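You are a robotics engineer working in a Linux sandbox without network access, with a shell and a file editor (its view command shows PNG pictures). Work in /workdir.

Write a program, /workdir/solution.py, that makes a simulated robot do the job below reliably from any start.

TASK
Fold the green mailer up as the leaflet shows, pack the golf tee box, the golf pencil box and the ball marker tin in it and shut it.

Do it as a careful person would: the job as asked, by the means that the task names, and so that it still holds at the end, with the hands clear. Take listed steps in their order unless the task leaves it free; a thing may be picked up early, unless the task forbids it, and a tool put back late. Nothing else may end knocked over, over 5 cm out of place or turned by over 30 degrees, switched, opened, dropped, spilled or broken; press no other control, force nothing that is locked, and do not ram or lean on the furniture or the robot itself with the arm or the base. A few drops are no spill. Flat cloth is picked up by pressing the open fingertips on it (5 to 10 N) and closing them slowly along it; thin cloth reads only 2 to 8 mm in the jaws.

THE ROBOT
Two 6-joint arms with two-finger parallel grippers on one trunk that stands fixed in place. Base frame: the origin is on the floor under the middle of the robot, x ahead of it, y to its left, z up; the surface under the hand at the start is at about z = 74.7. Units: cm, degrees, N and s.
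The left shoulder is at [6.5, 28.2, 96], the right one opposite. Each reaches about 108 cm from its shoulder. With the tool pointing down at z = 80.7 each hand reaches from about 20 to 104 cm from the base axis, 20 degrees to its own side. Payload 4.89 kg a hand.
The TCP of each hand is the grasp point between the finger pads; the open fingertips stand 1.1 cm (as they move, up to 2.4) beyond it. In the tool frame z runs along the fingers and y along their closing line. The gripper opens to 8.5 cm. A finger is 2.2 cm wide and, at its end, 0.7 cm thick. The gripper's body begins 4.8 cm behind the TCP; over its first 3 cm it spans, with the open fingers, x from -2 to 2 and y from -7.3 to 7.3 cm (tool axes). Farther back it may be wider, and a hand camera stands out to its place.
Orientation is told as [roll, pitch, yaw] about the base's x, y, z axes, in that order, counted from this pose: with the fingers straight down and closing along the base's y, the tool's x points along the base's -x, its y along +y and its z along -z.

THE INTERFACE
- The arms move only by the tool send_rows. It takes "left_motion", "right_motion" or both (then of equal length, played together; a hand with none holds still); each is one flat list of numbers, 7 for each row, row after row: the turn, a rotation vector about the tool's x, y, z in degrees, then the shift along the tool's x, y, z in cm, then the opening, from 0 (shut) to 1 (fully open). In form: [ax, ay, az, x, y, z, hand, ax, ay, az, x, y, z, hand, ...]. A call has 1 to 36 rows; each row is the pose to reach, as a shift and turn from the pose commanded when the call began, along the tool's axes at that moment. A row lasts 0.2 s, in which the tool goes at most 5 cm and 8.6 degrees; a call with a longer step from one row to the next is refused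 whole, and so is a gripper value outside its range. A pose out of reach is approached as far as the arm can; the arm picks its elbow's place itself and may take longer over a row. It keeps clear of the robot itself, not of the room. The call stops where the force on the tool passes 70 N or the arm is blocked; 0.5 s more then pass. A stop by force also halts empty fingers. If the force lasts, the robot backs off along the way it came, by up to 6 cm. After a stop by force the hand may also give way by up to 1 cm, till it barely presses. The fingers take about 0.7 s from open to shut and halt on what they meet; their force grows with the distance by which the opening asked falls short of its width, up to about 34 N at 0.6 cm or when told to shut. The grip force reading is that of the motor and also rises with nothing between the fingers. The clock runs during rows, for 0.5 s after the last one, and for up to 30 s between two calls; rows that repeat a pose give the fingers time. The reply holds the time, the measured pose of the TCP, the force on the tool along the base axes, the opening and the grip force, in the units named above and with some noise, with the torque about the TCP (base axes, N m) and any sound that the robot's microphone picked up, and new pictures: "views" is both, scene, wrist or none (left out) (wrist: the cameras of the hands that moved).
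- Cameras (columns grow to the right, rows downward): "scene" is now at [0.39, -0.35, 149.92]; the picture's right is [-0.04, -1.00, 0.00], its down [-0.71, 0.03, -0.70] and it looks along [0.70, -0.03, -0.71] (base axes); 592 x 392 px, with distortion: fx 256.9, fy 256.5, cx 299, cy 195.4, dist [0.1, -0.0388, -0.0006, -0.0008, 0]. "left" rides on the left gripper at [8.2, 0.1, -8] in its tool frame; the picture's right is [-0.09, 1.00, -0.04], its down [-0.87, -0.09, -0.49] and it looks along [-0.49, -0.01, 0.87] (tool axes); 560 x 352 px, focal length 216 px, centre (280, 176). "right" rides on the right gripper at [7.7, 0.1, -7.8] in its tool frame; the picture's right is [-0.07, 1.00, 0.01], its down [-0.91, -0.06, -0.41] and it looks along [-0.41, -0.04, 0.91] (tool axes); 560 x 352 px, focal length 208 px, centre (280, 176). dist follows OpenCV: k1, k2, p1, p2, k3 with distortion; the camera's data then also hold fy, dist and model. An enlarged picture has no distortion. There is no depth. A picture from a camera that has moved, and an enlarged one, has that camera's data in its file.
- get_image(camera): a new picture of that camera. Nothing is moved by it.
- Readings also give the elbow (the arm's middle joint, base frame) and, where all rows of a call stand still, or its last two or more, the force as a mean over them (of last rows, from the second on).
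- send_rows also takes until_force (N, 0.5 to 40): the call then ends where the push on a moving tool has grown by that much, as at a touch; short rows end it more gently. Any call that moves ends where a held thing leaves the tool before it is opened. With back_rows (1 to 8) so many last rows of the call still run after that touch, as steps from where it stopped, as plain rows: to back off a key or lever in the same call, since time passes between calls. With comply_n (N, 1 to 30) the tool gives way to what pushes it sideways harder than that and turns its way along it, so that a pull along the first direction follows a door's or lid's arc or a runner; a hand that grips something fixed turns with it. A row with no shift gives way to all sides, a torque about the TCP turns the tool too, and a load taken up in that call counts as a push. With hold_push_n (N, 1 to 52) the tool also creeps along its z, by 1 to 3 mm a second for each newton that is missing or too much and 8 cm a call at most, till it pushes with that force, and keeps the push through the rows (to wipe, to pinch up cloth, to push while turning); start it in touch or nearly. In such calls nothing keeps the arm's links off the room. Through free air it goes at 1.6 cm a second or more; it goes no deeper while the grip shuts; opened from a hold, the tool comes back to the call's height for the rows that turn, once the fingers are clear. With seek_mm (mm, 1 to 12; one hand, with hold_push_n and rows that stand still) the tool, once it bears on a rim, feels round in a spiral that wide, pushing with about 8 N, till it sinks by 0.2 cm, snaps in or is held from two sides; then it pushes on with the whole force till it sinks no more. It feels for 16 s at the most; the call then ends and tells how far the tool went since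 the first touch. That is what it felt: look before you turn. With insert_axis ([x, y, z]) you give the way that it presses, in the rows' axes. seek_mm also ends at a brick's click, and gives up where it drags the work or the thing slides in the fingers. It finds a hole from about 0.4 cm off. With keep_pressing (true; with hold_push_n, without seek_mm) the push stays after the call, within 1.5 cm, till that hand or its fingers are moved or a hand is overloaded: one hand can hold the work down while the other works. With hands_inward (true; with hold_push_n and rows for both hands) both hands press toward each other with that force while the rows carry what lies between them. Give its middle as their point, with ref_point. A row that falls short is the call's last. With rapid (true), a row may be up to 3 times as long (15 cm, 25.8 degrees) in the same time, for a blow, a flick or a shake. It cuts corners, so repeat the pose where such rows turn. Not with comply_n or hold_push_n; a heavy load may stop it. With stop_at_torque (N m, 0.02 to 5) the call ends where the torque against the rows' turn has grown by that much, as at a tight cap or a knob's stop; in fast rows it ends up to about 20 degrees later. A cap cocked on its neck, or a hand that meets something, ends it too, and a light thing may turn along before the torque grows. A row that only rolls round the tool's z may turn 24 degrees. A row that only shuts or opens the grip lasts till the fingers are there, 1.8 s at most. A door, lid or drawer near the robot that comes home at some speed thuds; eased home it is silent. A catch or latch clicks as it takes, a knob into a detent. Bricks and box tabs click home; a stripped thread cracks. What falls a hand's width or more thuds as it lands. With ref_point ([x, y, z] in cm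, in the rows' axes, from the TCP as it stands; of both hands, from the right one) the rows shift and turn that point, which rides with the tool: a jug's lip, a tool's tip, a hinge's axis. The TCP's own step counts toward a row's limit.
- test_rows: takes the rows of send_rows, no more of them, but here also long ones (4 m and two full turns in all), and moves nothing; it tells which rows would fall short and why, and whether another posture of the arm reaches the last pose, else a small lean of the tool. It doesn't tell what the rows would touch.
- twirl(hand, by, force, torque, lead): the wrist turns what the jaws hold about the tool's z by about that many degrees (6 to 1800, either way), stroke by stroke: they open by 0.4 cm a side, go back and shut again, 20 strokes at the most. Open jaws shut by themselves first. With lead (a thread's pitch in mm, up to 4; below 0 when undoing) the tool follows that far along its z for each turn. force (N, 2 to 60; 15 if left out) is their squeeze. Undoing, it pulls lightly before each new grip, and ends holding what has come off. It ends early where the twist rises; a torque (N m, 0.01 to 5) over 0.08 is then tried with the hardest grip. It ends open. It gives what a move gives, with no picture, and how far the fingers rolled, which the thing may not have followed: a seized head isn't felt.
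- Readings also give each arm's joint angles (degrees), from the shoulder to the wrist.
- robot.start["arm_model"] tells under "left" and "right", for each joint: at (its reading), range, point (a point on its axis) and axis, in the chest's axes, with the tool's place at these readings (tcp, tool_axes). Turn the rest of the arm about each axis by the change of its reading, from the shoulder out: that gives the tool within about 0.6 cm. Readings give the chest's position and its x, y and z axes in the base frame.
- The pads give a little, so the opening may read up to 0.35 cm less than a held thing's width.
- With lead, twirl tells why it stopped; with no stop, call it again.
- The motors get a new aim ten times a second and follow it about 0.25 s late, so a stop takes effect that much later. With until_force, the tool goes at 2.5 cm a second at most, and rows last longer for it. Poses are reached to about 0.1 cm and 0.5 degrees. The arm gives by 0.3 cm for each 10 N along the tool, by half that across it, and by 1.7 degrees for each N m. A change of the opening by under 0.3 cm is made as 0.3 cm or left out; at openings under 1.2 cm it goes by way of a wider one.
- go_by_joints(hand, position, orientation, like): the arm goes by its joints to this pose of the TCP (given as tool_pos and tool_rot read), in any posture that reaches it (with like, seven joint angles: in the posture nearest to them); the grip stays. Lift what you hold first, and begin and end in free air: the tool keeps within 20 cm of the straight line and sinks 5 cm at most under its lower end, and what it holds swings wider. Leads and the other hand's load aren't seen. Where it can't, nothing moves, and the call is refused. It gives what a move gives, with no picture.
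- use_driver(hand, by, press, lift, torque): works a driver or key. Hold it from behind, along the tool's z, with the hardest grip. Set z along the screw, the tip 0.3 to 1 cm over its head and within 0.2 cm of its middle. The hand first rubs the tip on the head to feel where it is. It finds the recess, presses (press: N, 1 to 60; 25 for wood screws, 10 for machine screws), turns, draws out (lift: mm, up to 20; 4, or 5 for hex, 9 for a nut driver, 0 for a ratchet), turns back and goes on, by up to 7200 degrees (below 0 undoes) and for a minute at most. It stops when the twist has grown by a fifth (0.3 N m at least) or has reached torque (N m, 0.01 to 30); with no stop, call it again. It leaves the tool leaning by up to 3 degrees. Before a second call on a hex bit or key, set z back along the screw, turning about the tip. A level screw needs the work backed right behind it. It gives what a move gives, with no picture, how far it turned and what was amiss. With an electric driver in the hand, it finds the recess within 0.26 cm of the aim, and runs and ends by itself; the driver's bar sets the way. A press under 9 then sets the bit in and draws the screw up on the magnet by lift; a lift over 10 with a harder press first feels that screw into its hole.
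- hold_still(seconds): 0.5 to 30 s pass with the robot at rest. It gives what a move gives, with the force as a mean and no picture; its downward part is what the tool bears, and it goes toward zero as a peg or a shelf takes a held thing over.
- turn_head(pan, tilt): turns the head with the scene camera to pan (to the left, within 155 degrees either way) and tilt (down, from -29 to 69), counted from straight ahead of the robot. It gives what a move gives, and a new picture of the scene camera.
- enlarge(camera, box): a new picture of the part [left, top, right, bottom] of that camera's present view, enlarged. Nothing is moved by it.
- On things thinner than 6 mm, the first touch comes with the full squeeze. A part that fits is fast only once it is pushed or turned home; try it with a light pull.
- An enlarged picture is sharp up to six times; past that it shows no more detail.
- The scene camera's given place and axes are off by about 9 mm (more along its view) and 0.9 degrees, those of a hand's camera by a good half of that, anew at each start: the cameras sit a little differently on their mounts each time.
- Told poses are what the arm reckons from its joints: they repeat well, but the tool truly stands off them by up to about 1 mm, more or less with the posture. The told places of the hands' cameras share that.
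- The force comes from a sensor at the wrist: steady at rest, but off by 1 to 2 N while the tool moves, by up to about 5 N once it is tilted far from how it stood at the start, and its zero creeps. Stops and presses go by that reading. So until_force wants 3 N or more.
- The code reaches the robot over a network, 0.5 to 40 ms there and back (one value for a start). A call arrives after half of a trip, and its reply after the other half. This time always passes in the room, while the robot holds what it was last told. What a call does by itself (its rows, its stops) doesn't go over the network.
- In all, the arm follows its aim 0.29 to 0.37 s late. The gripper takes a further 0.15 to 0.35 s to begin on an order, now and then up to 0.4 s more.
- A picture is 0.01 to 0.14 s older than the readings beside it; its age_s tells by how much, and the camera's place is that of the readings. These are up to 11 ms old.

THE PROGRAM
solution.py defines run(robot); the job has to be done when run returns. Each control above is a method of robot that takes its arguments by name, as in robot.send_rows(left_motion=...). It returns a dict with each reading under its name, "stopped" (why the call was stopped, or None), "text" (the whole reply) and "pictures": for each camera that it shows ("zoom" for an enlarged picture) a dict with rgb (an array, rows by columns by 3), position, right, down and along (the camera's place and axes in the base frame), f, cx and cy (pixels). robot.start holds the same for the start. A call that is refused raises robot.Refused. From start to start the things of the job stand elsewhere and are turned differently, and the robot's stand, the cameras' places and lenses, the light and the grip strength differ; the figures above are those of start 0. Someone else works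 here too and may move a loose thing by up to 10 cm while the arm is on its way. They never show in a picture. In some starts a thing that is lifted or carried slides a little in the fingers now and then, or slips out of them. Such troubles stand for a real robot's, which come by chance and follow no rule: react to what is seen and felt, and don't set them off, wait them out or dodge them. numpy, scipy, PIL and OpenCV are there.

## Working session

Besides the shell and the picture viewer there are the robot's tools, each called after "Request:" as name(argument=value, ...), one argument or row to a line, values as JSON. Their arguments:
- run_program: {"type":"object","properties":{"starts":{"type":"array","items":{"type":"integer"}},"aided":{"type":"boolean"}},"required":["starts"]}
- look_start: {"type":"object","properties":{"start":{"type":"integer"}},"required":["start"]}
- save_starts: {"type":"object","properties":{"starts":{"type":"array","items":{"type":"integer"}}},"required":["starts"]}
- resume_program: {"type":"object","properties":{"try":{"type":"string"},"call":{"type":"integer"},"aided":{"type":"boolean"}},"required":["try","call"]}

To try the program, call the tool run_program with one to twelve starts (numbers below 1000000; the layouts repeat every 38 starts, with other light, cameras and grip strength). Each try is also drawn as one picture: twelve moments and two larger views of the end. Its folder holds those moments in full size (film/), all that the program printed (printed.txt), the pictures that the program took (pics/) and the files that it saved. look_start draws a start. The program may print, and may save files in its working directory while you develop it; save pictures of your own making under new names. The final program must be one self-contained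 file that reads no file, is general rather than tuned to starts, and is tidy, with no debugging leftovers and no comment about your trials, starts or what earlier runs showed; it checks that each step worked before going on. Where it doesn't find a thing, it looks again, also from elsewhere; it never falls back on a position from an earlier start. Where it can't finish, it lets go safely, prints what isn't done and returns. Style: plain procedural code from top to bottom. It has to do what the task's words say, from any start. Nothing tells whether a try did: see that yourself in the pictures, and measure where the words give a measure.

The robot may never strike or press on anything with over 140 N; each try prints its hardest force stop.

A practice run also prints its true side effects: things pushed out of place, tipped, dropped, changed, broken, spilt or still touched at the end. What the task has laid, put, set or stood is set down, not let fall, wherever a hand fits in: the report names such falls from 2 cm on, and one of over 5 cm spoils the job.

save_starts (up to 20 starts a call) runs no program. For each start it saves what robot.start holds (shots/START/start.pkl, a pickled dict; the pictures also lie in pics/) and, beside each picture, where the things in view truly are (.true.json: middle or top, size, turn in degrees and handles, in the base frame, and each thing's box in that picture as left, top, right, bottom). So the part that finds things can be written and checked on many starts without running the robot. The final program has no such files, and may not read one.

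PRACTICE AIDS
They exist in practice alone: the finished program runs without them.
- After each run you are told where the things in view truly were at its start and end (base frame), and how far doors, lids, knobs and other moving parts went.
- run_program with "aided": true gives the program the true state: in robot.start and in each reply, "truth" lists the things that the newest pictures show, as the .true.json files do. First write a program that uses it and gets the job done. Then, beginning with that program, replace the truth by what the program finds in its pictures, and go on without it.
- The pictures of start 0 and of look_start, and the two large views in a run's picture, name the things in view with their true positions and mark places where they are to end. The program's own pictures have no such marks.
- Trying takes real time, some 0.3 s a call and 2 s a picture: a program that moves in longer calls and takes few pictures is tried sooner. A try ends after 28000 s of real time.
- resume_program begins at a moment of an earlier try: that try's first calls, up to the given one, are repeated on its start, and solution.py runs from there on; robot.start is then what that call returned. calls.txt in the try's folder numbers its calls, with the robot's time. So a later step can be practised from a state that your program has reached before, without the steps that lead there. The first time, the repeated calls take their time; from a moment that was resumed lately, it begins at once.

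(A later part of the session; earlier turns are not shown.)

```bash
cd /workdir && cat dev/final.sh dev/b.sh && ls src dev && wc -l src/*
```

```text
#!/bin/bash
cd /workdir/src; cat [a-g]_*.py | grep -v '#DBG$' | python3 -c "
import sys, re
s = sys.stdin.read()
s = re.sub(r'\n+(# -{20,})', r'\n\n\n\1', s)
open('../solution.py', 'w').write(s.rstrip() + '\n')"
python3 -m py_compile ../solution.py; wc ../solution.py
#!/bin/bash
cd /workdir/src; cat [a-g]_*.py z_dbg.py "$@" > ../solution.py; python3 -m py_compile ../solution.py
dev:
b.sh
cat.py
chk.py
e1.py
e2.py
e3.py
e4.py
e5.py
ed.py
f1.py
f2.py
f3.py
f4.py
f5.py
f6.py
feas.py
feas2.py
feas3.py
final.sh
fits.py
geom.py
keys.pkl
keys.py
last.sh
lib0.py
lib1.py
lid.py
logs.sh
mk.sh
r1.py
r2.py
r3.py
r4.py
r5.py
r6.py
r7.py
r8.py
rect.py
sheet.py
steps.py
sum.py
sweep.py
t1.py
t10.py
t11.py
t12.py
t13.py
t14.py
t2.py
t3.py
t4.py
t5.py
t6.py
t7.py
t8.py
t9.py
top.py
util.py

src:
a_base.py
b_see.py
c_place.py
d_fold.py
e_pack.py
f_lid.py
g_run.py
z_dbg.py
  179 src/a_base.py
  330 src/b_see.py
  176 src/c_place.py
  289 src/d_fold.py
  274 src/e_pack.py
   91 src/f_lid.py
  102 src/g_run.py
   61 src/z_dbg.py
 1502 total
```

```bash
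cd /workdir && dev/final.sh; wc solution.py; sed -n 1,420p solution.py
```

```text
 1397  8575 65536 ../solution.py
 1397  8575 65536 solution.py
"""Fold the green mailer, pack the three golf things in it and shut it.

Places on the mailer are given in its own frame: u to its right, v to its back and z up
from the table, with the origin under the middle of its base. Units are cm, degrees and N.
"""
import itertools
import re

import cv2
import numpy as np
from scipy.spatial.transform import Rotation

HANDS = ('left', 'right')
SIDE = {'left': -1, 'right': 1}
OTHER = {'left': 'right', 'right': 'left'}
OUTWARD = {'left': 180, 'right': 0}
UP = np.array([0.0, 0.0, 1.0])
DOWN = np.diag([-1.0, 1.0, -1.0])
OPEN = 8.5
CARD = 0.3

state = {}   # the robot, its newest readings and the pose last commanded to each hand
model = {}   # the mailer's place, its fold angles and the cameras' mounting errors


# ---------------------------------------------------------------- geometry

def turn(vector):
    return cv2.Rodrigues(np.radians(np.asarray(vector, float)))[0]


def turn_x(angle):
    return turn([angle, 0, 0])


def turn_y(angle):
    return turn([0, angle, 0])


def turn_z(angle):
    return turn([0, 0, angle])


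def cos_sin(angle):
    return np.cos(np.radians(angle)), np.sin(np.radians(angle))


def to_base(points, place=model):
    return np.asarray(points, float) @ turn_z(place['yaw']).T + [place['x'], place['y'], place['z']]


def to_mailer(points):
    return (np.asarray(points, float) - to_base([0, 0, 0])) @ turn_z(model['yaw'])


def tip_length(width):
    """How far the fingertips stand beyond the TCP at this opening."""
    return np.sqrt(5.715 ** 2 - (width / 2 - 0.544) ** 2) - 3.25


def tip_reach(tool, direction, half=(1.1, 0.42)):
    """How far the end face of the shut fingers extends from its middle in this direction."""
    return np.abs(tool.T @ direction)[:2] @ half


def aim(closing, toward=0, lean=0):
    """Tool axes that close along one azimuth, with the wrist leaning toward another."""
    c, s = cos_sin(toward)
    return turn([-s * lean, c * lean, 0]) @ turn_z(closing - 90) @ DOWN


def pose(tip, tool, width=0, offset=(0, 0, 0)):
    """Hand pose that puts the point between the fingertips (plus a tool offset) at a mailer place."""
    axes = turn_z(model['yaw']) @ tool
    return to_base(tip) - axes @ (UP * tip_length(width) + offset), axes, width


def swing_twist(axes):
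    """Split tool axes into a lean (a level rotation vector) and a turn about the upright."""
    wrist = -axes[:, 2]
    level = np.cross(UP, wrist)
    size = np.linalg.norm(level)
    swing = level / max(size, 1e-9) * np.degrees(np.arctan2(size, wrist[2]))
    rest = turn(-swing) @ axes @ DOWN
    return swing + UP * np.degrees(np.arctan2(rest[1, 0], rest[0, 0]))


# ---------------------------------------------------------------- motion

def measured(hand):
    reading = state['reading']
    axes = Rotation.from_euler('xyz', reading[hand + '_tool_rot'], degrees=True).as_matrix() @ DOWN
    return np.array(reading[hand + '_tool_pos'], float), axes


def opening(hand):
    return state['reading'][hand + '_grip_width']


def force(hand):
    return np.array(state['reading'][hand + '_contact_force']) @ turn_z(model['yaw'])


def fingertip(hand):
    position, axes = measured(hand)
    return to_mailer(position + axes[:, 2] * tip_length(opening(hand)))


def wait(seconds):
    state['reading'] = state['robot'].hold_still(seconds=seconds)


def in_rows(paths, step, spin):
    """Cut the hands' paths into equally many rows of limited length and turn."""
    rows = {hand: [] for hand in paths}
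    last = {hand: state[hand] for hand in paths}
    for index in range(max(len(path) for path in paths.values())):
        legs, count = {}, 1
        for hand, path in paths.items():
            goal = path[min(index, len(path) - 1)]
            start, end = (np.r_[p[0], swing_twist(p[1]), p[2]] for p in (last[hand], goal))
            change = end - start
            swing = np.hypot(change[3], change[4])
            angle = 1.05 * (0.6 * swing + max(abs(change[5]), 0.4 * swing))
            count = max(count, int(np.ceil(max(np.linalg.norm(change[:3]) / step, angle / spin))))
            legs[hand], last[hand] = (start, end), goal
        for hand, (start, end) in legs.items():
            for q in np.linspace(start, end, count + 1)[1:]:
                rows[hand].append((q[:3], turn([q[3], q[4], 0]) @ turn_z(q[5]) @ DOWN, q[6]))
    return rows


def move(paths, step=4.0, spin=8.0, **options):
    """Play a list of poses for one or both hands. True if the move ended early at a touch."""
    whole = in_rows(paths, step, spin)
    to_go = max(map(len, whole.values()))
    while to_go:
        rows = in_rows({hand: whole[hand][-to_go:] for hand in whole}, 1.01 * step, 1.01 * spin)
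        motions = {}
        for hand in rows:
            origin, frame, _ = state[hand]
            motions[hand + '_motion'] = [
                float(value) for position, axes, width in rows[hand][:36]
                for value in (*Rotation.from_matrix(frame.T @ axes).as_rotvec(degrees=True),
                              *(position - origin) @ frame, np.clip(width / OPEN, 0, 1))]
        reading = state['reading'] = state['robot'].send_rows(**motions, **options)
        state['clicks'] += sum(line.count('click') for line in reading['text'].split('\n') if 'heard' in line)
        # A call ends at a stop and at a row that falls short; the next one starts from where the hands then are.
        stop = reading['stopped']
        last_row = re.search(r'in row (\d+)', stop) if stop else re.search(r'out of reach.*?row (\d+)', reading['text'])
        done = int(last_row[1]) if last_row else 36
        for hand in HANDS:
            if hand in rows:
                state[hand] = rows[hand][:done][-1]
            if stop or hand + ' hand out of reach' in reading['text']:
                whole.setdefault(hand, [state[hand]])
                state[hand] = (*measured(hand), state[hand][2])
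        if stop and 'held thing left' not in stop:
            if 'until_force' in options:
                return True
            raise RuntimeError('a move was ' + stop)
        rest = max(len(rows[hand][done:]) for hand in rows)
        to_go = min(max(rest, 1), to_go) if stop else min(rest, to_go - 1)
    return False


def go(hand, *path, **options):
    return move({hand: path}, **options)


def lookout(hand):
    """Resting pose beside and above the mailer, from which the hand's camera sees all of it."""
    return pose([SIDE[hand] * 21, 0, 26], aim(180, OUTWARD[hand], 32))


def park():
    move({hand: [lookout(hand)] for hand in HANDS})


# ---------------------------------------------------------------- the mailer's shape

def mirrored(half):
    return half + [(-u, v) for u, v in half[::-1]]


def make_panels():
    """Each panel of the flat blank: its parent, a point on its crease, its folding axis, its outline."""
    panels = {
        'base': (None, (0, 0), (0, 0), mirrored([(8.83, -5.65), (8.83, 5.65)])),
        'front wall': ('base', (0, -5.65), (-1, 0), mirrored([(8.5, -12.92), (8.5, -5.65)])),
        'back wall': ('base', (0, 5.65), (1, 0), mirrored([(8.5, 5.65), (8.5, 12.93)])),
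        'lid': ('back wall', (0, 12.93), (1, 0), mirrored([(7.7, 12.93), (7.7, 23.9)])),
        'tuck': ('lid', (0, 23.9), (1, 0), mirrored([(7.17, 23.9), (7.17, 28.4), (6.5, 29.9), (5.1, 30.45)]))}
    ear = [(8.5, 6.03), (13.1, 6.03), (13.5, 6.43), (13.5, 11.15), (11.05, 12.5), (8.5, 12.68)]
    wing = [(7.7, 13.15), (8.65, 13.27), (9.7, 13.62), (10.8, 14.3), (11.95, 15.25), (13.3, 16.85),
            (13.86, 17.9), (13.86, 21.0), (7.7, 23.25)]
    for hand, sign in SIDE.items():
        for name, parent, outline in (
                ('front ear', 'front wall', [(u, -v) for u, v in ear]),
                ('back ear', 'back wall', ear),
                ('outer wall', 'base', [(8.83, -5.73), (16.13, -5.73), (16.13, 5.73), (8.83, 5.73)]),
                ('wall top', hand + ' outer wall', [(16.13, -5.3), (16.81, -5.3), (16.81, 5.3), (16.13, 5.3)]),
                ('inner wall', hand + ' wall top', [(16.81, -5.3), (23.7, -4.98), (23.7, 4.98), (16.81, 5.3)]),
                ('wing', 'lid', wing)):
            outline = [(sign * u, v) for u, v in outline]
            panels[hand + ' ' + name] = (parent, outline[0], (0, -sign), outline)
    return panels


PANELS = make_panels()


def make_mesh():
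    """Per panel the corners of both faces and the border lines; and the cut edges in short pieces."""
    corners, borders, pieces, facing, owner = [], [], [], [], []
    for index, (name, (_, _, _, outline)) in enumerate(PANELS.items()):
        outline = np.array(outline)
        creases = [p for other, p in PANELS.items() if p[0] and name in (other, p[0])]
        lines = []
        for a, b in zip(outline, np.roll(outline, -1, 0)):
            normal = np.array([b[1] - a[1], a[0] - b[0]]) / np.linalg.norm(b - a)
            normal *= np.sign(normal @ (a - outline.mean(0)))
            lines.append([*normal, -normal @ a])
            if any(abs(normal @ axis) + abs(normal @ (a - crease)) < 0.01 for _, crease, axis, _ in creases):
                continue
            cuts = np.linspace(a, b, int(np.linalg.norm(b - a) / 1.5) + 2)
            for p, q in zip(cuts, cuts[1:]):
                pieces.append([[*p, 0], [*q, 0], [*q, CARD], [*p, CARD]])
                facing.append([*normal, 0])
                owner.append(index)
        corners.append([[*p, z] for p in np.resize(outline, (9, 2)) for z in (0, CARD)])
        borders.append(np.resize(lines, (9, 3)))
    return [np.array(part) for part in (corners, borders, pieces, facing, owner)]


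CORNERS, BORDERS, PIECES, FACING, OWNER = make_mesh()


def panel_frames(place):
    """Turns and shifts that carry the flat panels to where they stand in the base frame."""
    frames = {None: (turn_z(place['yaw']), to_base([0, 0, 0], place))}
    for name, (parent, crease, axis, _) in PANELS.items():
        fold = turn(np.array([*axis, 0]) * place.get(name, 0))
        hinge = np.array([*crease, CARD / 2])
        axes, shift = frames[parent]
        frames[name] = axes @ fold, axes @ (hinge - fold @ hinge) + shift
    return [np.array([frames[name][part] for name in PANELS]) for part in (0, 1)]


# ---------------------------------------------------------------- cameras

def mounting(camera):
    return [(camera, index) for index in range(6)]


def eye(view, place=model):
    """Position and axes (right, down, along) of a picture's camera, less its mounting error."""
    axes = np.column_stack([view['right'], view['down'], view['along']])
    error = [place.get(key, 0) for key in mounting(view['camera'])]
    return view['position'] + axes @ error[:3], axes @ turn(error[3:])


def project(view, points, place=model):
    position, axes = eye(view, place)
    local = (points - position) @ axes
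    flat = local[..., :2] / np.maximum(local[..., 2:], 0.5)
    if view.get('dist') is not None:
        square = np.minimum((flat ** 2).sum(-1, keepdims=True), 3)
        flat = flat * (1 + view['dist'][0] * square + view['dist'][1] * square ** 2)
    return flat * [view['f'], view.get('fy', view['f'])] + [view['cx'], view['cy']]


def resample(view, image, points):
    """The image's values at a grid of points in the base frame; zero outside the picture."""
    return cv2.remap(image, project(view, points).astype(np.float32), None, cv2.INTER_LINEAR)


def as_view(camera, picture):
    """Add 'green' (1 on the card, -1 elsewhere) and 'known' (0 where the robot may hide it)."""
    red, green, blue = cv2.split(cv2.GaussianBlur(picture['rgb'].astype(np.float32), (0, 0), 0.7))
    tint = (green - red) / (green + red + 20)
    level = np.clip((tint - state.get(camera + ' tint', 0.075)) / 0.06, -1, 1)
    known = (blue < 1.08 * green) | (red > green)
    known &= (np.maximum(red, green) > 70) | (level > 0.99) | (red > 1.5 * blue + 10)
    known = known.astype(np.float32)
    return dict(picture, camera=camera, tint=tint, green=level * known, known=known)


def learn_colours(view):
    """Set the camera's limit between card and table from a view in which the mailer is placed."""
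    card = draw(view, model, view['green'].shape[::-1]) > 0
    known = view['known'] > 0
    if min((card & known).sum(), (~card & known).sum()) > 500:
        inside, outside = (np.median(view['tint'][part & known]) for part in (card, ~card))
        state[view['camera'] + ' tint'] = np.clip(0.6 * inside + 0.4 * outside, 0.02, 0.17)


def take_picture(camera):
    return as_view(camera, state['robot'].get_image(camera=camera)['pictures'][camera])


def zoom(camera, points, margin=0.12):
    """An enlarged picture round these points, or the whole picture if they are out of view."""
    view = dict(state['lens'][camera])
    if camera in HANDS:
        (position, axes), (position_then, axes_then) = measured(camera), view['hand']
        change = axes @ axes_then.T
        view.update({key: change @ view[key] for key in ('right', 'down', 'along')},
                    position=position + change @ (view['position'] - position_then))
    pixels = project(view, np.reshape(points, (-1, 3)))
    pad = margin * np.ptp(pixels, axis=0).max()
    box = np.clip([pixels.min(0) - pad, pixels.max(0) + pad], 0, view['rgb'].shape[1::-1])
    if (box[1] - box[0]).min() < 20:
        return take_picture(camera)
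    reply = state['robot'].enlarge(camera=camera, box=[int(value) for value in box.ravel()])
    return as_view(camera, reply['pictures']['zoom'])


# ---------------------------------------------------------------- finding the mailer

PLACE = ['x', 'y', 'yaw']


def here():
    return np.array([model[key] for key in PLACE])


def card_corners(place=model):
    axes, shift = panel_frames(place)
    return CORNERS @ axes.transpose(0, 2, 1) + shift[:, None]


def draw(view, place, size):
    """How the mailer would look in this view: 1 on its green faces, -1 on cut edges and elsewhere."""
    axes, shift = panel_frames(place)
    position = eye(view, place)[0]
    pieces = PIECES @ axes[OWNER].transpose(0, 2, 1) + shift[OWNER, None]
    toward = np.einsum('nij,nj,ni->n', axes[OWNER], FACING, position - pieces[:, 0]) > 0
    pieces, owner = pieces[toward], OWNER[toward]
    ends = (pieces.mean(1) - shift[:, None]) @ axes
    rays = (position - shift[:, None]) @ axes - ends
    along = (CARD / 2 - ends[..., 2]) / (rays[..., 2] + 1e-9)
    hits = ends + rays * along[..., None]
    hits[..., 2] = 1
    hidden = ((hits @ BORDERS.transpose(0, 2, 1)).max(2) < 0.1) & (along > 0) & (along < 1)
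    hidden[owner, np.arange(len(owner))] = False

    def fine(points):
        return np.round((project(view, points, place) * 2 + 0.5) * 16).astype(np.int32)

    image = np.zeros(np.multiply(view['green'].shape, 2), np.uint8)
    for corners in fine(CORNERS @ axes.transpose(0, 2, 1) + shift[:, None]):
        cv2.fillConvexPoly(image, cv2.convexHull(corners), 255, shift=4)
    for piece in fine(pieces[~hidden.any(0)]):
        cv2.fillConvexPoly(image, piece, 0, shift=4)
    image = cv2.resize(image, view['green'].shape[::-1], interpolation=cv2.INTER_AREA)
    return cv2.resize(image, size, interpolation=cv2.INTER_AREA).astype(np.float32) / 127.5 - 1


def agreement(views, place):
    """Green seen on the drawn mailer less other colours seen on it, as a share of all green seen."""
    score = sum(((draw(view, place, view['green'].shape[::-1]) + 1) / 2 * view['green']).sum() for view in views)
    return score / (1 + sum(np.maximum(view['green'], 0).sum() for view in views))


def spread(key):
    """How far a value may plausibly lie from its last estimate, and a change that just shows."""
    if key in PANELS:
        return 15, 0.3
    if isinstance(key, tuple):
        return (1.0 if key[0] == 'scene' else 0.5), 0.05
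    return (10, 0.15) if key == 'yaw' else (5, 0.05)


def fit(views, place, keys, scales=(16, 16, 8, 8, 4, 4, 2, 2, 2)):
    """Adjust the named values, from coarse to fine, until the drawn mailer matches the pictures."""
    first = np.array([place.get(key, 0) for key in keys], float)
    sigma, nudge = np.array([spread(key) for key in keys]).T
    values = first.copy()
    for scale in scales:
        place = {**place, **dict(zip(keys, values))}
        normal, pull = np.diag(1 / sigma ** 2), (first - values) / sigma ** 2
        for view in views:
            size = tuple(max(4, side // scale) for side in view['green'].shape[::-1])
            known, green = (cv2.resize(view[part], size, interpolation=cv2.INTER_AREA) for part in ('known', 'green'))

            def misfit(change):
                return cv2.GaussianBlur(known * draw(view, {**place, **change}, size) - green, (3, 3), 0).ravel()

            error = misfit({})
            slopes = np.zeros((len(keys), error.size), np.float32)
            for index, (key, step) in enumerate(zip(keys, nudge * scale)):
                if not isinstance(key, tuple) or key[0] == view['camera']:
                    slopes[index] = (misfit({key: place[key] + step}) - misfit({key: place[key] - step})) / (2 * step)
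            weighted = slopes / (1 + error ** 2 * 4 / scale)
            normal += weighted @ slopes.T
            pull -= weighted @ error
        values += np.clip(np.linalg.solve(normal, pull), -4 * nudge * scale, 4 * nudge * scale)
    return {**place, **dict(zip(keys, values))}


def table_grid():
    """Points a centimetre apart at table height; rows run along x and columns along y."""
    x, y = np.mgrid[0:140, -70:100]
    return np.dstack([x, y, np.full(x.shape, model['z'])])


def footprint(place, grid):
    """The cells of the grid that the mailer covers, seen from above."""
    image = np.zeros(grid.shape[:2], np.uint8)
    for corners in card_corners(place):
        cells = np.round((corners - grid[0, 0])[:, 1::-1] * 16).astype(np.int32)
        cv2.fillConvexPoly(image, cv2.convexHull(cells), 1, shift=4)
    return image


def search_blank(view):
    """The best place for the flat blank anywhere on the table, and how well it matches there."""
    grid = table_grid()
    seen = cv2.copyMakeBorder(resample(view, view['green'], grid), *[34] * 4, cv2.BORDER_CONSTANT)
```

```bash
cd /workdir && sed -n 420,900p solution.py
```

```text
    seen = cv2.copyMakeBorder(resample(view, view['green'], grid), *[34] * 4, cv2.BORDER_CONSTANT)
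    best = (-np.inf, {})
    for yaw in range(-270, 90, 6):
        shape = footprint(dict(zip('xyz', grid[34, 34]), yaw=yaw), grid[:69, :69]).astype(np.float32)
        _, score, _, (column, row) = cv2.minMaxLoc(cv2.matchTemplate(seen, shape / shape.sum(), cv2.TM_CCORR))
        if score > best[0]:
            best = score, dict(zip('xyz', grid[row, column]), yaw=yaw)
    return best


def find_blank():
    """Take the hands out of the way and find the flat blank; returns the head camera's view."""
    move({'left': [(np.array([48.0, 46, 106]), DOWN, 0)], 'right': [(np.array([48.0, -38, 106]), DOWN, 0)]})
    for pan, tilt in ((4, 50), (25, 50), (-15, 50), (4, 66)):
        view = as_view('scene', state['robot'].turn_head(pan=pan, tilt=tilt)['pictures']['scene'])
        state['lens']['scene'] = view
        score, place = search_blank(view)
        if score > 0.45:
            model.update(fit([view], {**model, **place}, PLACE, (4, 2, 2)))
            learn_colours(view)
            return view
    raise RuntimeError('the flat mailer was not found')


def calibrate():
    """Work out the cameras' mounting errors from the flat blank, seen from two poses of each hand."""
    move({hand: [pose([SIDE[hand] * 19, 7, 21], aim(180 + 90 * SIDE[hand], OUTWARD[hand], 15))] for hand in HANDS})
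    wait(0.5)
    views = [take_picture(hand) for hand in HANDS]
    park()
    wait(0.5)
    views += [zoom(camera, card_corners()) for camera in ('scene', *HANDS)]
    model.update(follow(views, model))
    for view in views[2:]:
        learn_colours(view)
    views = [as_view(view['camera'], view) for view in views]
    model.update(fit(views, model, PLACE + mounting('scene') + mounting('left') + mounting('right')))


def follow(views, place):
    """The mailer's place in these views, also where it has been moved by a hand's width."""
    best = fit(views, place, PLACE, (32, 16, 16, 8))
    if np.hypot(best['x'] - place['x'], best['y'] - place['y']) > 3:
        guesses = [fit(views, {**best, 'yaw': best['yaw'] + change}, PLACE, (32, 32, 16, 16, 8, 8)) for change in (-30, 0, 30)]
        best = max(guesses, key=lambda guess: agreement(views, guess))
    return best


def measure(changed, margin):
    """Fit the mailer's place and folds to pictures from the head and the lookouts; returns how well they agree."""
    park()
    wait(0.5)
    folds = [name for name, (parent, *_) in PANELS.items()
             if name not in state['locked'] and (name in changed or max(abs(model[name]), abs(model.get(parent, 0))) > 5)]
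    guesses = [model, {**model, **{name: 0 for name in changed}}]
    views = [zoom(camera, [card_corners(guess) for guess in guesses], margin) for camera in ('scene', *HANDS)]
    best = max(guesses + [follow(views, guess) for guess in guesses], key=lambda guess: agreement(views, guess))
    for scales in ((8, 8, 4), (4, 4, 2, 2)):
        for name in changed:
            best = max(({**best, name: angle} for angle in range(-30, 116, 3)), key=lambda guess: agreement(views, guess))
        best = fit(views, best, PLACE + folds, scales)
    model.update(best)
    return agreement(views, model)


def look(*changed):
    """Measure the mailer, in wider pictures if it is not where it was; changed names the folds just worked on."""
    before = here()
    if measure(changed, 0.12) < 0.55:
        model.update(zip(PLACE, before))
        measure(changed, 0.6)
    elif np.linalg.norm((here() - before)[:2]) < 4:
        return
    if measure(changed, 0.12) < 0.4:
        raise RuntimeError('the mailer was not found again')


def confirm_place(hand):
    """Check with the free hand's camera that the mailer was not moved before it was held."""
    view = zoom(hand, card_corners())
    seen = fit([view], model, PLACE, (16, 16, 8, 4, 4))
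    if np.hypot(seen['x'] - model['x'], seen['y'] - model['y']) > 1 or abs(seen['yaw'] - model['yaw']) > 4:
        raise RuntimeError('the mailer has moved')


# ---------------------------------------------------------------- sliding the blank into reach

# For each stage of the work: the (x, y, yaw) that suits the arms best and its leeway, the outline that card and
# hands need on the table, the points that must lie on the table, and the outermost places of each wrist.
STAGES = {
    'walls': dict(
        best=(62, 19, -90), leeway=(8, 4, 5),
        room=[(14, -13), (24, -5), (26, 0), (24, 5), (14, 7), (14, 21), (7, 31), (-7, 31), (-24, 25), (-24, -5), (-14, -13)],
        footing=[(-9, -6), (9, -6), (1, -14), (4, -14)],
        left=[(-25, 22), (-42, 12)], right=[(3, -10), (10, -1), (33, 0)]),
    'sides': dict(
        best=(60, 17, -88), leeway=(6, 6, 5),
        room=[(25, -11), (25, 11), (18, 15), (-30, 13), (-36, -2), (-25, -11)],
        footing=[(-12, -7), (12, -7)],
        left=[(-42, 9), (-42, -9)], right=[(4, -1), (29, 14), (42, -9)]),
    'lid': dict(
        best=(60, 12, -90), leeway=(6, 5, 5),
        room=[(15, -11), (19, 15), (-28, 12), (-28, -9)],
        footing=[(-9, -7), (9, -7)],
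        left=[(-42, 9), (1, 12), (1, -22)], right=[(-8, -4), (42, 9)])}


def signed_distance(mask):
    mask = mask.astype(np.uint8)
    return cv2.distanceTransform(mask, cv2.DIST_L2, 5) - cv2.distanceTransform(1 - mask, cv2.DIST_L2, 5)


def map_table(view):
    """For each cell of the table grid: how far it lies inside the table's edge and from other things."""
    grid = table_grid()
    red, green, blue = cv2.split(np.log(resample(view, view['rgb'], grid).astype(np.float32) + 10))
    colour = np.dstack([red - blue, green - (red + blue) / 2, green])
    from_blank = -signed_distance(footprint(model, grid))
    wood = np.median(colour[(from_blank > 2) & (from_blank < 8)], axis=0)
    warmth, hue, light = cv2.split(colour - wood)
    bare = (warmth > -0.06 - 0.25 * abs(wood[0])) & (np.abs(hue) < 0.08 + 0.3 * abs(wood[1])) | (from_blank < 1.5)
    top = cv2.morphologyEx((bare & (light > -0.2) | (from_blank < 0)).astype(np.uint8), cv2.MORPH_OPEN, np.ones((5, 5)))
    _, labels = cv2.connectedComponents(top | (from_blank < 2.5))
    patch = (labels == labels.flat[from_blank.argmin()]) & (top > 0) & (from_blank > 2.5)
    table = np.zeros(top.shape, np.uint8)
    cv2.fillConvexPoly(table, cv2.convexHull(cv2.findNonZero((patch | (from_blank < -2)).astype(np.uint8))), 1)
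    inside = signed_distance(table)
    things = cv2.morphologyEx((~bare & (inside > 2)).astype(np.uint8), cv2.MORPH_OPEN, np.ones((3, 3)))
    return inside, signed_distance(things == 0)


def carried(points, places):
    """Where points of the blank lie in the base frame for each (x, y, yaw) of places."""
    places = np.asarray(places, float)[..., None, :]
    c, s = cos_sin(places[..., 2])
    u, v = np.asarray(points, float).T
    return np.stack([places[..., 0] + c * u - s * v, places[..., 1] + s * u + c * v], -1)


def shortfall(field, points, places, wanted):
    """By how much the least value of a table map under these points of the blank stays below wanted."""
    cells = np.clip(np.round(carried(points, places) - table_grid()[0, 0, :2]).astype(int), 0, np.subtract(field.shape, 1))
    return np.maximum(0, wanted - field[cells[..., 0], cells[..., 1]].min(-1))


def from_shoulder(hand, points, places):
    return np.linalg.norm(carried(points, places) - [6, -42 * SIDE[hand]], axis=-1)


def overreach(stage, places):
    """By how much a wrist would be too far from its shoulder, too near to it or too near to the other arm."""
    radii = np.concatenate([from_shoulder(hand, STAGES[stage][hand], places) for hand in HANDS], -1)
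    crossing = carried([(3.6, -31 if stage == 'walls' else -18)], places)[..., 0, :] @ [-1, 1]
    return np.maximum(0, np.max([radii.max(-1) - 89, 30.5 - radii.min(-1), crossing - 1], axis=0))


def place_cost(stage, places):
    """How ill each (x, y, yaw) suits a stage of the work: for the arms, the other things and the table's edge."""
    needs = STAGES[stage]
    inside, clearance = state['map']
    offset = np.array(places, float) - needs['best']
    offset[..., 2] -= 0.4 * offset[..., 0]
    border = np.linspace(needs['room'], np.roll(needs['room'], 1, 0), 8).reshape(-1, 2)
    room = np.r_[border, 0.55 * border[::3]]
    return (((offset / needs['leeway']) ** 2).sum(-1) + 12 * overreach(stage, places) ** 2
            + 2 * shortfall(clearance, room, places, 3) ** 2 + 3 * shortfall(inside, needs['footing'], places, 3) ** 2)


def choose_place(stage):
    places = np.mgrid[42:77, 0:37, -104:-69:2].reshape(3, -1).T.astype(float)
    cost = place_cost(stage, places)
    if stage != 'walls':
        outline = to_mailer(card_corners()[:, ::2].reshape(-1, 3))
        for way in np.linspace(here(), places, 6)[1:-1]:
            cost += shortfall(state['map'][1], np.unique(outline[outline[:, 2] < 3, :2].round(), axis=0), way, 1.5) ** 2
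    return places[cost.argmin()]


def plan_slide(goal, inside, clearance):
    """Places through which the blank goes to the goal, turning by 45 degrees at most between two."""
    start = here()
    vias = start + np.mgrid[-16:17:4, -16:17:4, 0:1.1:0.25].reshape(3, -1).T * [1, 1, goal[2] - start[2]]
    vias[:, :2] += (goal - start)[:2] / 2
    ways = np.concatenate([np.linspace(start, vias, 8)[1:], np.linspace(vias, goal, 8)[1:]])
    cost = (shortfall(clearance, PIECES[:, 0, :2], ways, 2) ** 2 + shortfall(inside, [(0, 0)], ways, 9) ** 2).sum(0)
    via = vias[(cost + (((vias - (start + goal) / 2) / [8, 8, 30]) ** 2).sum(1)).argmin()]
    stops = [start, goal] if np.allclose(via, (start + goal) / 2) else [start, via, goal]
    return [place for a, b in zip(stops, stops[1:]) for place in np.linspace(a, b, int(abs(b[2] - a[2]) / 45) + 2)[1:]]


def choose_corners(way, inside, clearance):
    """Fingertip places in two opposite inner corners of the outline that stay side by side on this way."""
    pairs = [[(-11.7, 13.5), (11.7, 13.5)]]
    for u, v in ((14.28, 6.88), (11.7, 13.5), (8.45, 24.4)):
        pairs += [[(-14.28, -6.88), (u, v)], [(-u, v), (14.28, -6.88)]]

    def cost(pair):
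        apart = -np.diff(carried(pair, way), axis=1)[:, 0]
        radii = np.array([from_shoulder(hand, [corner], way) for hand, corner in zip(HANDS, pair)])
        return (max(0, 24 - apart[:, 1].min()) + 0.1 * np.abs(apart[:, 0]).max()
                + 2 * max(0, radii.max() - 86) + 6 * max(0, 35 - radii.min())
                + 3 * shortfall(inside, pair, way[0], 5) + 3 * shortfall(clearance, pair, way[0], 6))

    return np.array(min(pairs, key=cost))


def slide_to(goal, inside, clearance):
    """Two fingertips touch the table, which tells its height, close in on the blank and slide it."""
    def between(place, z, gap):
        axes = turn_z(place[2]) @ aim(180)
        return {hand: [(np.array([*spot, model['z'] + z + tip_length(0)]), axes, 0)]
                for hand, spot in zip(HANDS, carried(corners + outward * gap, place))}

    def follow_on(*stops, **options):
        move({hand: [between(*stop)[hand][0] for stop in stops] for hand in HANDS}, **options)

    before = here()
    corners = choose_corners(np.linspace(before, goal, 12), inside, clearance)
    outward = np.sign(corners) * [(1.3, 0.2) if abs(v - 13.5) < 1 else (0.8, 0.8) for _, v in corners]
    follow_on((before, 19, 2))
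    wait(0.5)
    views = [take_picture(hand) for hand in HANDS]
    model.update(fit(views, follow(views, model), PLACE + ['z']))
    start = here()
    follow_on((start, 10, 2), (start, 3.5, 2))
    heights = []
    for hand in HANDS:
        if move({hand: between(start, -2, 2)[hand]}, step=0.25, until_force=4):
            heights.append(fingertip(hand)[2])
            move({hand: between(start, heights[-1] + 0.5, 2)[hand]})
    if not heights:
        raise RuntimeError('the fingers did not reach the table')
    model['z'] += min(heights)
    follow_on((start, 0.03, 2), (start, 0.03, 0), (start, 0.03, 0), step=0.5)
    follow_on(*[(place, 0.03, 0) for place in np.linspace(start, goal, 12)], step=0.8)
    model.update(zip(PLACE, goal))
    follow_on((goal, 0.03, 1), (goal, 1, 1), (goal, 16, 1))


def place_blank():
    inside, clearance = state['map'] = map_table(find_blank())
    goal = choose_place('walls')
    for _ in range(4):
        try:
            for place in plan_slide(goal, inside, clearance):
                slide_to(place, inside, clearance)
        except RuntimeError as trouble:
            print('slide the blank: %s' % trouble)
            let_go()
        find_blank()
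        if np.all(np.abs(here() - goal) < (4, 4, 6)):
            break
    calibrate()
    state['map'] = map_table(state['lens']['scene'])


# ---------------------------------------------------------------- holding the mailer

def press_on(hand, spot, tool, push):
    """Hold the mailer down with the shut fingers."""
    tip = spot + UP * tip_reach(tool, UP)
    go(hand, pose(tip - tool[:, 2] * 14, tool))
    if go(hand, pose(tip + UP * 0.6, tool), until_force=15):
        raise RuntimeError('something is in the way of the holding hand')
    zero, goal = force(hand), tip - UP * push * 0.035
    for _ in range(3):
        go(hand, pose(goal, tool), step=0.4)
        error = force(hand) - zero - UP * push
        if np.abs(error).max() < 3:
            break
        goal = goal + np.clip(error / [45, 45, 22], -0.6, 0.6)
    if abs(fingertip(hand)[2] - tip[2]) > 0.6:
        raise RuntimeError('the holding hand missed the card')
    state['pressed'] = tip, tool


def lift_off(hand):
    tip, tool = state['pressed']
    go(hand, *[pose(tip + UP * z, tool) for z in (-0.6, 0, 0.6)], pose(tip - tool[:, 2] * 14, tool))


def on_front_wall(hand, u=4.4, width=0, wall=90, up=0, roll=0):
    """The hand pinching the front wall; roll tips the whole blank about its edge on the hand's side."""
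    sign = SIDE[hand]
    tilt, tip_over, pivot = turn_x(90 - wall), turn_y(sign * roll), np.array([sign * 24, 0, 0])
    tip = [sign * u, -5.65, CARD / 2 + up] + tilt @ (UP * 4.3)
    tool = aim(180 + 90 * sign, OUTWARD[hand], np.interp(u, (2.6, 4.4), (4, 12)))
    return pose(pivot + tip_over @ (tip - pivot), tip_over @ tilt @ tool, width)


def pinch_front_wall(hand, u=4.4):
    wall = np.clip(model['front wall'], 60, 100)
    go(hand, pose([SIDE[hand] * 10, -13, 20], aim(180 + 90 * SIDE[hand]), 4), on_front_wall(hand, u, 4, wall, 6), step=3)
    if go(hand, on_front_wall(hand, u, 4, wall), until_force=8):
        raise RuntimeError('the fingers did not get over the front wall')
    go(hand, *[on_front_wall(hand, u, width, wall) for width in (2.5, 1.3, 0, 0, 0)])
    if not 0.1 < opening(hand) < 0.7:
        raise RuntimeError('the front wall is not between the fingers')
    return wall


def release_front_wall(hand, u=4.4, wall=90):
    go(hand, *[on_front_wall(hand, u, width, wall) for width in (0, 2, 4)], on_front_wall(hand, u, 4, wall, 6),
       pose([SIDE[hand] * 8, -12, 17], aim(180 + 90 * SIDE[hand]), 4), step=3)


def drag_to(goal):
    """Slide the mailer over the table by its front wall."""
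    way = np.linspace(here(), goal, 6)
    hand = 'right' if from_shoulder('right', [(4, -6)], way).max() < 89 else 'left'
    wall = pinch_front_wall(hand, 2.6)
    path = []
    for place in way:
        model.update(zip(PLACE, place))
        path.append(on_front_wall(hand, 2.6, wall=wall))
    go(hand, *path, step=1)
    release_front_wall(hand, 2.6, wall)


def against(point, normal, tool, gap=0):
    """Shut fingers touching a panel at this point of its mid-plane, to push it along the normal."""
    return pose(point - normal * (CARD / 2 + gap + tip_reach(tool, normal)), tool)


def finger_against(point, normal, tool, width, gap=0):
    """The same for one finger of the open hand."""
    back = CARD / 2 + gap + tip_reach(tool, normal, (1.1, 0.21))
    return pose(point - normal * back, tool, width, (0, width / 2 + 0.21, 0))


# ---------------------------------------------------------------- folding the tray

def hook_front_edge(push):
    """One pad presses on the front wall's edge, lifts it by friction and rolls in underneath."""
    upright = aim(270)

    def at(depth, z, yaw=4, roll=-2, lean=2, corner=1.1, rise=0):
        tool = turn_x(lean) @ turn_z(-yaw) @ turn_y(roll) @ upright
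        v = -5.65 + depth - np.sqrt(7.27 ** 2 - min(z, 4) ** 2)
        return pose([3.6 - corner, v, z], tool, OPEN, upright.T @ [-corner, -OPEN / 2, rise])

    go('right', at(-2, 8), at(-1, 1.5), at(-0.8, 0.6))
    zero = force('right')
    for z in (-0.1, -0.25, -0.4):
        go('right', at(-0.8, z), step=0.3)
        load = (force('right') - zero)[2]
        if load > 1:
            break
    z += (load - 0.7) / 22
    for depth in push / 25 + 0.2 * np.arange(5):
        go('right', at(depth, z), step=0.3)
        load = (zero - force('right'))[1]
        if load > push / 2:
            break
    else:
        raise RuntimeError("the finger did not meet the front wall's edge")
    depth += (push - load) / 22
    go('right', at(depth + 0.04, z + 0.45, 4, 3), at(depth + 0.08, z + 0.9, 4, 18),
       at(depth + 0.1, z + 1.0, -4, 18, 6, -1.1, 0.7), at(depth + 0.12, z + 1.3, -4, 8, 25, -1.1, 0.7),
       at(depth + 0.22, z + 1.5, -3, 0, 48, -1.1, 0.7), at(depth + 0.08, z + 2.2, 0, 0, 48, -1.1, 1.8),
       step=0.4, spin=4)


def fold_front_wall(attempt):
    def push(angle):
        c, s = cos_sin(angle)
        r = np.interp(angle, (25, 60), (5.8, 5.3))
        tool = turn_x(np.interp(angle, (25, 120), (48, 5))) @ turn_y(np.interp(angle, (25, 70), (0, 14))) @ aim(270)
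        return finger_against([3.6, -5.65 - r * c, CARD / 2 + r * s], np.array([0, s, c]), tool,
                              np.interp(angle, (30, 100), (OPEN, 4.5)), np.interp(angle, (25, 50), (0.6, 0)))

    press_on('left', [-2.5, 2.5, CARD], aim(135, 135, 22), 30)
    confirm_place('right')
    if model['front wall'] < 22:
        hook_front_edge((7, 8.5, 6)[attempt % 3])
    else:
        go('right', pose([3.6, -19, 8], turn_x(48) @ aim(270), OPEN))
    go('right', *[push(angle) for angle in range(25, 146, 10)], push(148), step=1)
    wait(10)
    go('right', *[push(angle) for angle in range(135, 54, -10)], pose([5, -8, 15], aim(270, 0, 14), 8), step=2)
    lift_off('left')
    model['front wall'] = 78


def fold_back_wall(attempt):
    def jaw(u, z, width=OPEN):
        return pose([u, 26.5, z], aim(195, 195, 55), width, (0, width / 2, 0))

    def lever(angle, u=-5.2):
        c, s = cos_sin(angle)
        tool = aim(np.interp(angle, (0, 90), (195, 90)), np.interp(angle, (12, 60), (195, 180)), 45)
        return finger_against([u, 5.65 + 20.6 * c, CARD / 2 + 20.6 * s], np.array([0, -s, c]), tool, OPEN,
                              np.interp(angle, (0, 70), (1.5, 0)))

    def push(angle, r=20.6, u=-4.5):
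        c, s = cos_sin(angle)
        toward = np.interp(angle, (12, 50), (195, 180))
        tool = turn_x(-np.interp(angle, (100, 130), (0, 12))) @ aim(toward, toward, np.interp(angle, (90, 130), (55, 30)))
        return against([u, 5.65 + r * c, CARD / 2 + r * s], np.array([0, -s, c]), tool)

    if model['back wall'] < 22:
        # Tip the blank by its front wall so that a finger gets under the tuck, then break the crease.
        wall = pinch_front_wall('right')
        go('left', jaw(-9, 12), jaw(-8.5, 1.3))
        go('right', on_front_wall('right', wall=wall, roll=12), step=1.5)
        go('left', jaw(-5.1, 1.3), step=2)
        go('right', on_front_wall('right', wall=wall - 5), step=1.5)
        go('left', *[jaw(-5.1, 1.3, width) for width in np.linspace(8, 2, 12)])
        release_front_wall('right', wall=wall - 5)
        press_on('right', [3, -0.5, CARD], aim(270, 0, 18), 20)
        go('left', *[jaw(-5.1, 1.3, width) for width in np.linspace(2.5, OPEN, 12)])
        go('left', *[lever(angle) for angle in range(12, 73, 6)], step=2)
        go('left', *[lever(angle) for angle in range(66, 23, -6)], lever(24, -16), step=2.5)
        lift_off('right')
    else:
        go('left', push(24, u=-22))
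    press_on('right', [14.8, 0, CARD], aim(180, 0, 42), 25)
    go('left', *[push(14, u=-11)] * 3, push(14), *[push(angle) for angle in range(20, 131, 10)], push(130, 8, -3), step=2.5)
    go('left', *[push(angle, 7, -3) for angle in (140, 148, 154)], step=0.5)
    wait(30)
    go('left', push(135, 7, -3), push(125, 9, -3), *[push(angle) for angle in range(125, 74, -10)], push(75, u=-20), step=2.5)
    lift_off('right')
    model['back wall'] = 86


def fold_ears(hand, attempt):
    sign = SIDE[hand]

    def push(end, angle, gap=0, out=0):
        c, s = cos_sin(angle)
        r = np.interp(angle, (40, 90), (4.0, 3.6))
        tool = turn_z(-sign * np.interp(angle, (60, 140), (0, 12 * (end > 0)))) @ aim(180, OUTWARD[hand], 56)
        point = [sign * (8.5 + r * c + out), end * (5.65 - r * s), 1.8 + 0.6 * out]
        return against(point, np.array([-sign * s, -end * c, 0]), tool, gap)

    pinch_front_wall(OTHER[hand])
    go(OTHER[hand], on_front_wall(OTHER[hand]), on_front_wall(OTHER[hand], up=-0.3), step=0.5)
    for end, name in ((-1, hand + ' front ear'), (1, hand + ' back ear')):
        go(hand, push(end, 0, 2.5, 7), push(end, 0, 2.5))
        go(hand, *[push(end, angle) for angle in range(0, 151, 10)], step=1)
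        wait(8)
        go(hand, *[push(end, angle) for angle in range(140, 49, -15)], push(end, 50, 0, 7), step=2)
        model[name] = 85
    release_front_wall(OTHER[hand])


def side_folds(hand):
    return [hand + ' outer wall', hand + ' wall top', hand + ' inner wall']


def straighten_back_wall(hand):
    """Nudge the back wall upright, as its ears would else stand in the way of the wall top."""
    def push(gap, out=0):
        tool = turn_z(SIDE[hand] * 12) @ aim(180, OUTWARD[hand], 56)
        return against([SIDE[hand] * (7 + out), 5.65, 4 + 0.6 * out], np.array([0, -1, 0]), tool, gap)

    go(hand, push(2, 10), push(2))
    go(hand, push(-0.4), step=0.4)
    go(hand, push(1), step=0.3)
    go(hand, push(1.5, 10), push(0, 16))


def roll_side_over(hand):
    """Tip the blank so that the fingers get under the flap, raise the outer wall and roll the inner wall over the ears."""
    sign, holder = SIDE[hand], OTHER[hand]

    def rod(u, z):
        return pose([sign * u, -2, z], aim(180, OUTWARD[hand], 55))

    def push(u, z, r, angle, lean, v=-2, gap=0):
        c, s = cos_sin(angle)
        return against([sign * (u + r * c), v, z + r * s], np.array([-sign * s, 0, c]), aim(180, OUTWARD[hand], lean), gap)

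    go(hand, rod(26.5, 10), rod(26.5, 4))
    if model[hand + ' outer wall'] < 25:
        go(holder, on_front_wall(holder, roll=11), step=1.5)
    go(hand, rod(21, 4), step=2)
    go(holder, on_front_wall(holder, up=-0.3), step=1)
    go(hand, *[push(8.83, CARD / 2, 12.6, angle, np.interp(angle, (40, 90), (55, 40)), gap=np.interp(angle, (0, 40), (1.5, 0)))
               for angle in range(30, 91, 6)], step=1.5)
    go(hand, *[push(8.83 - 0.43 * t, 8.1 - 0.2 * t, 4.8, 90 + 90 * t, 40 - 30 * t, 1.5 * t - 2)
```

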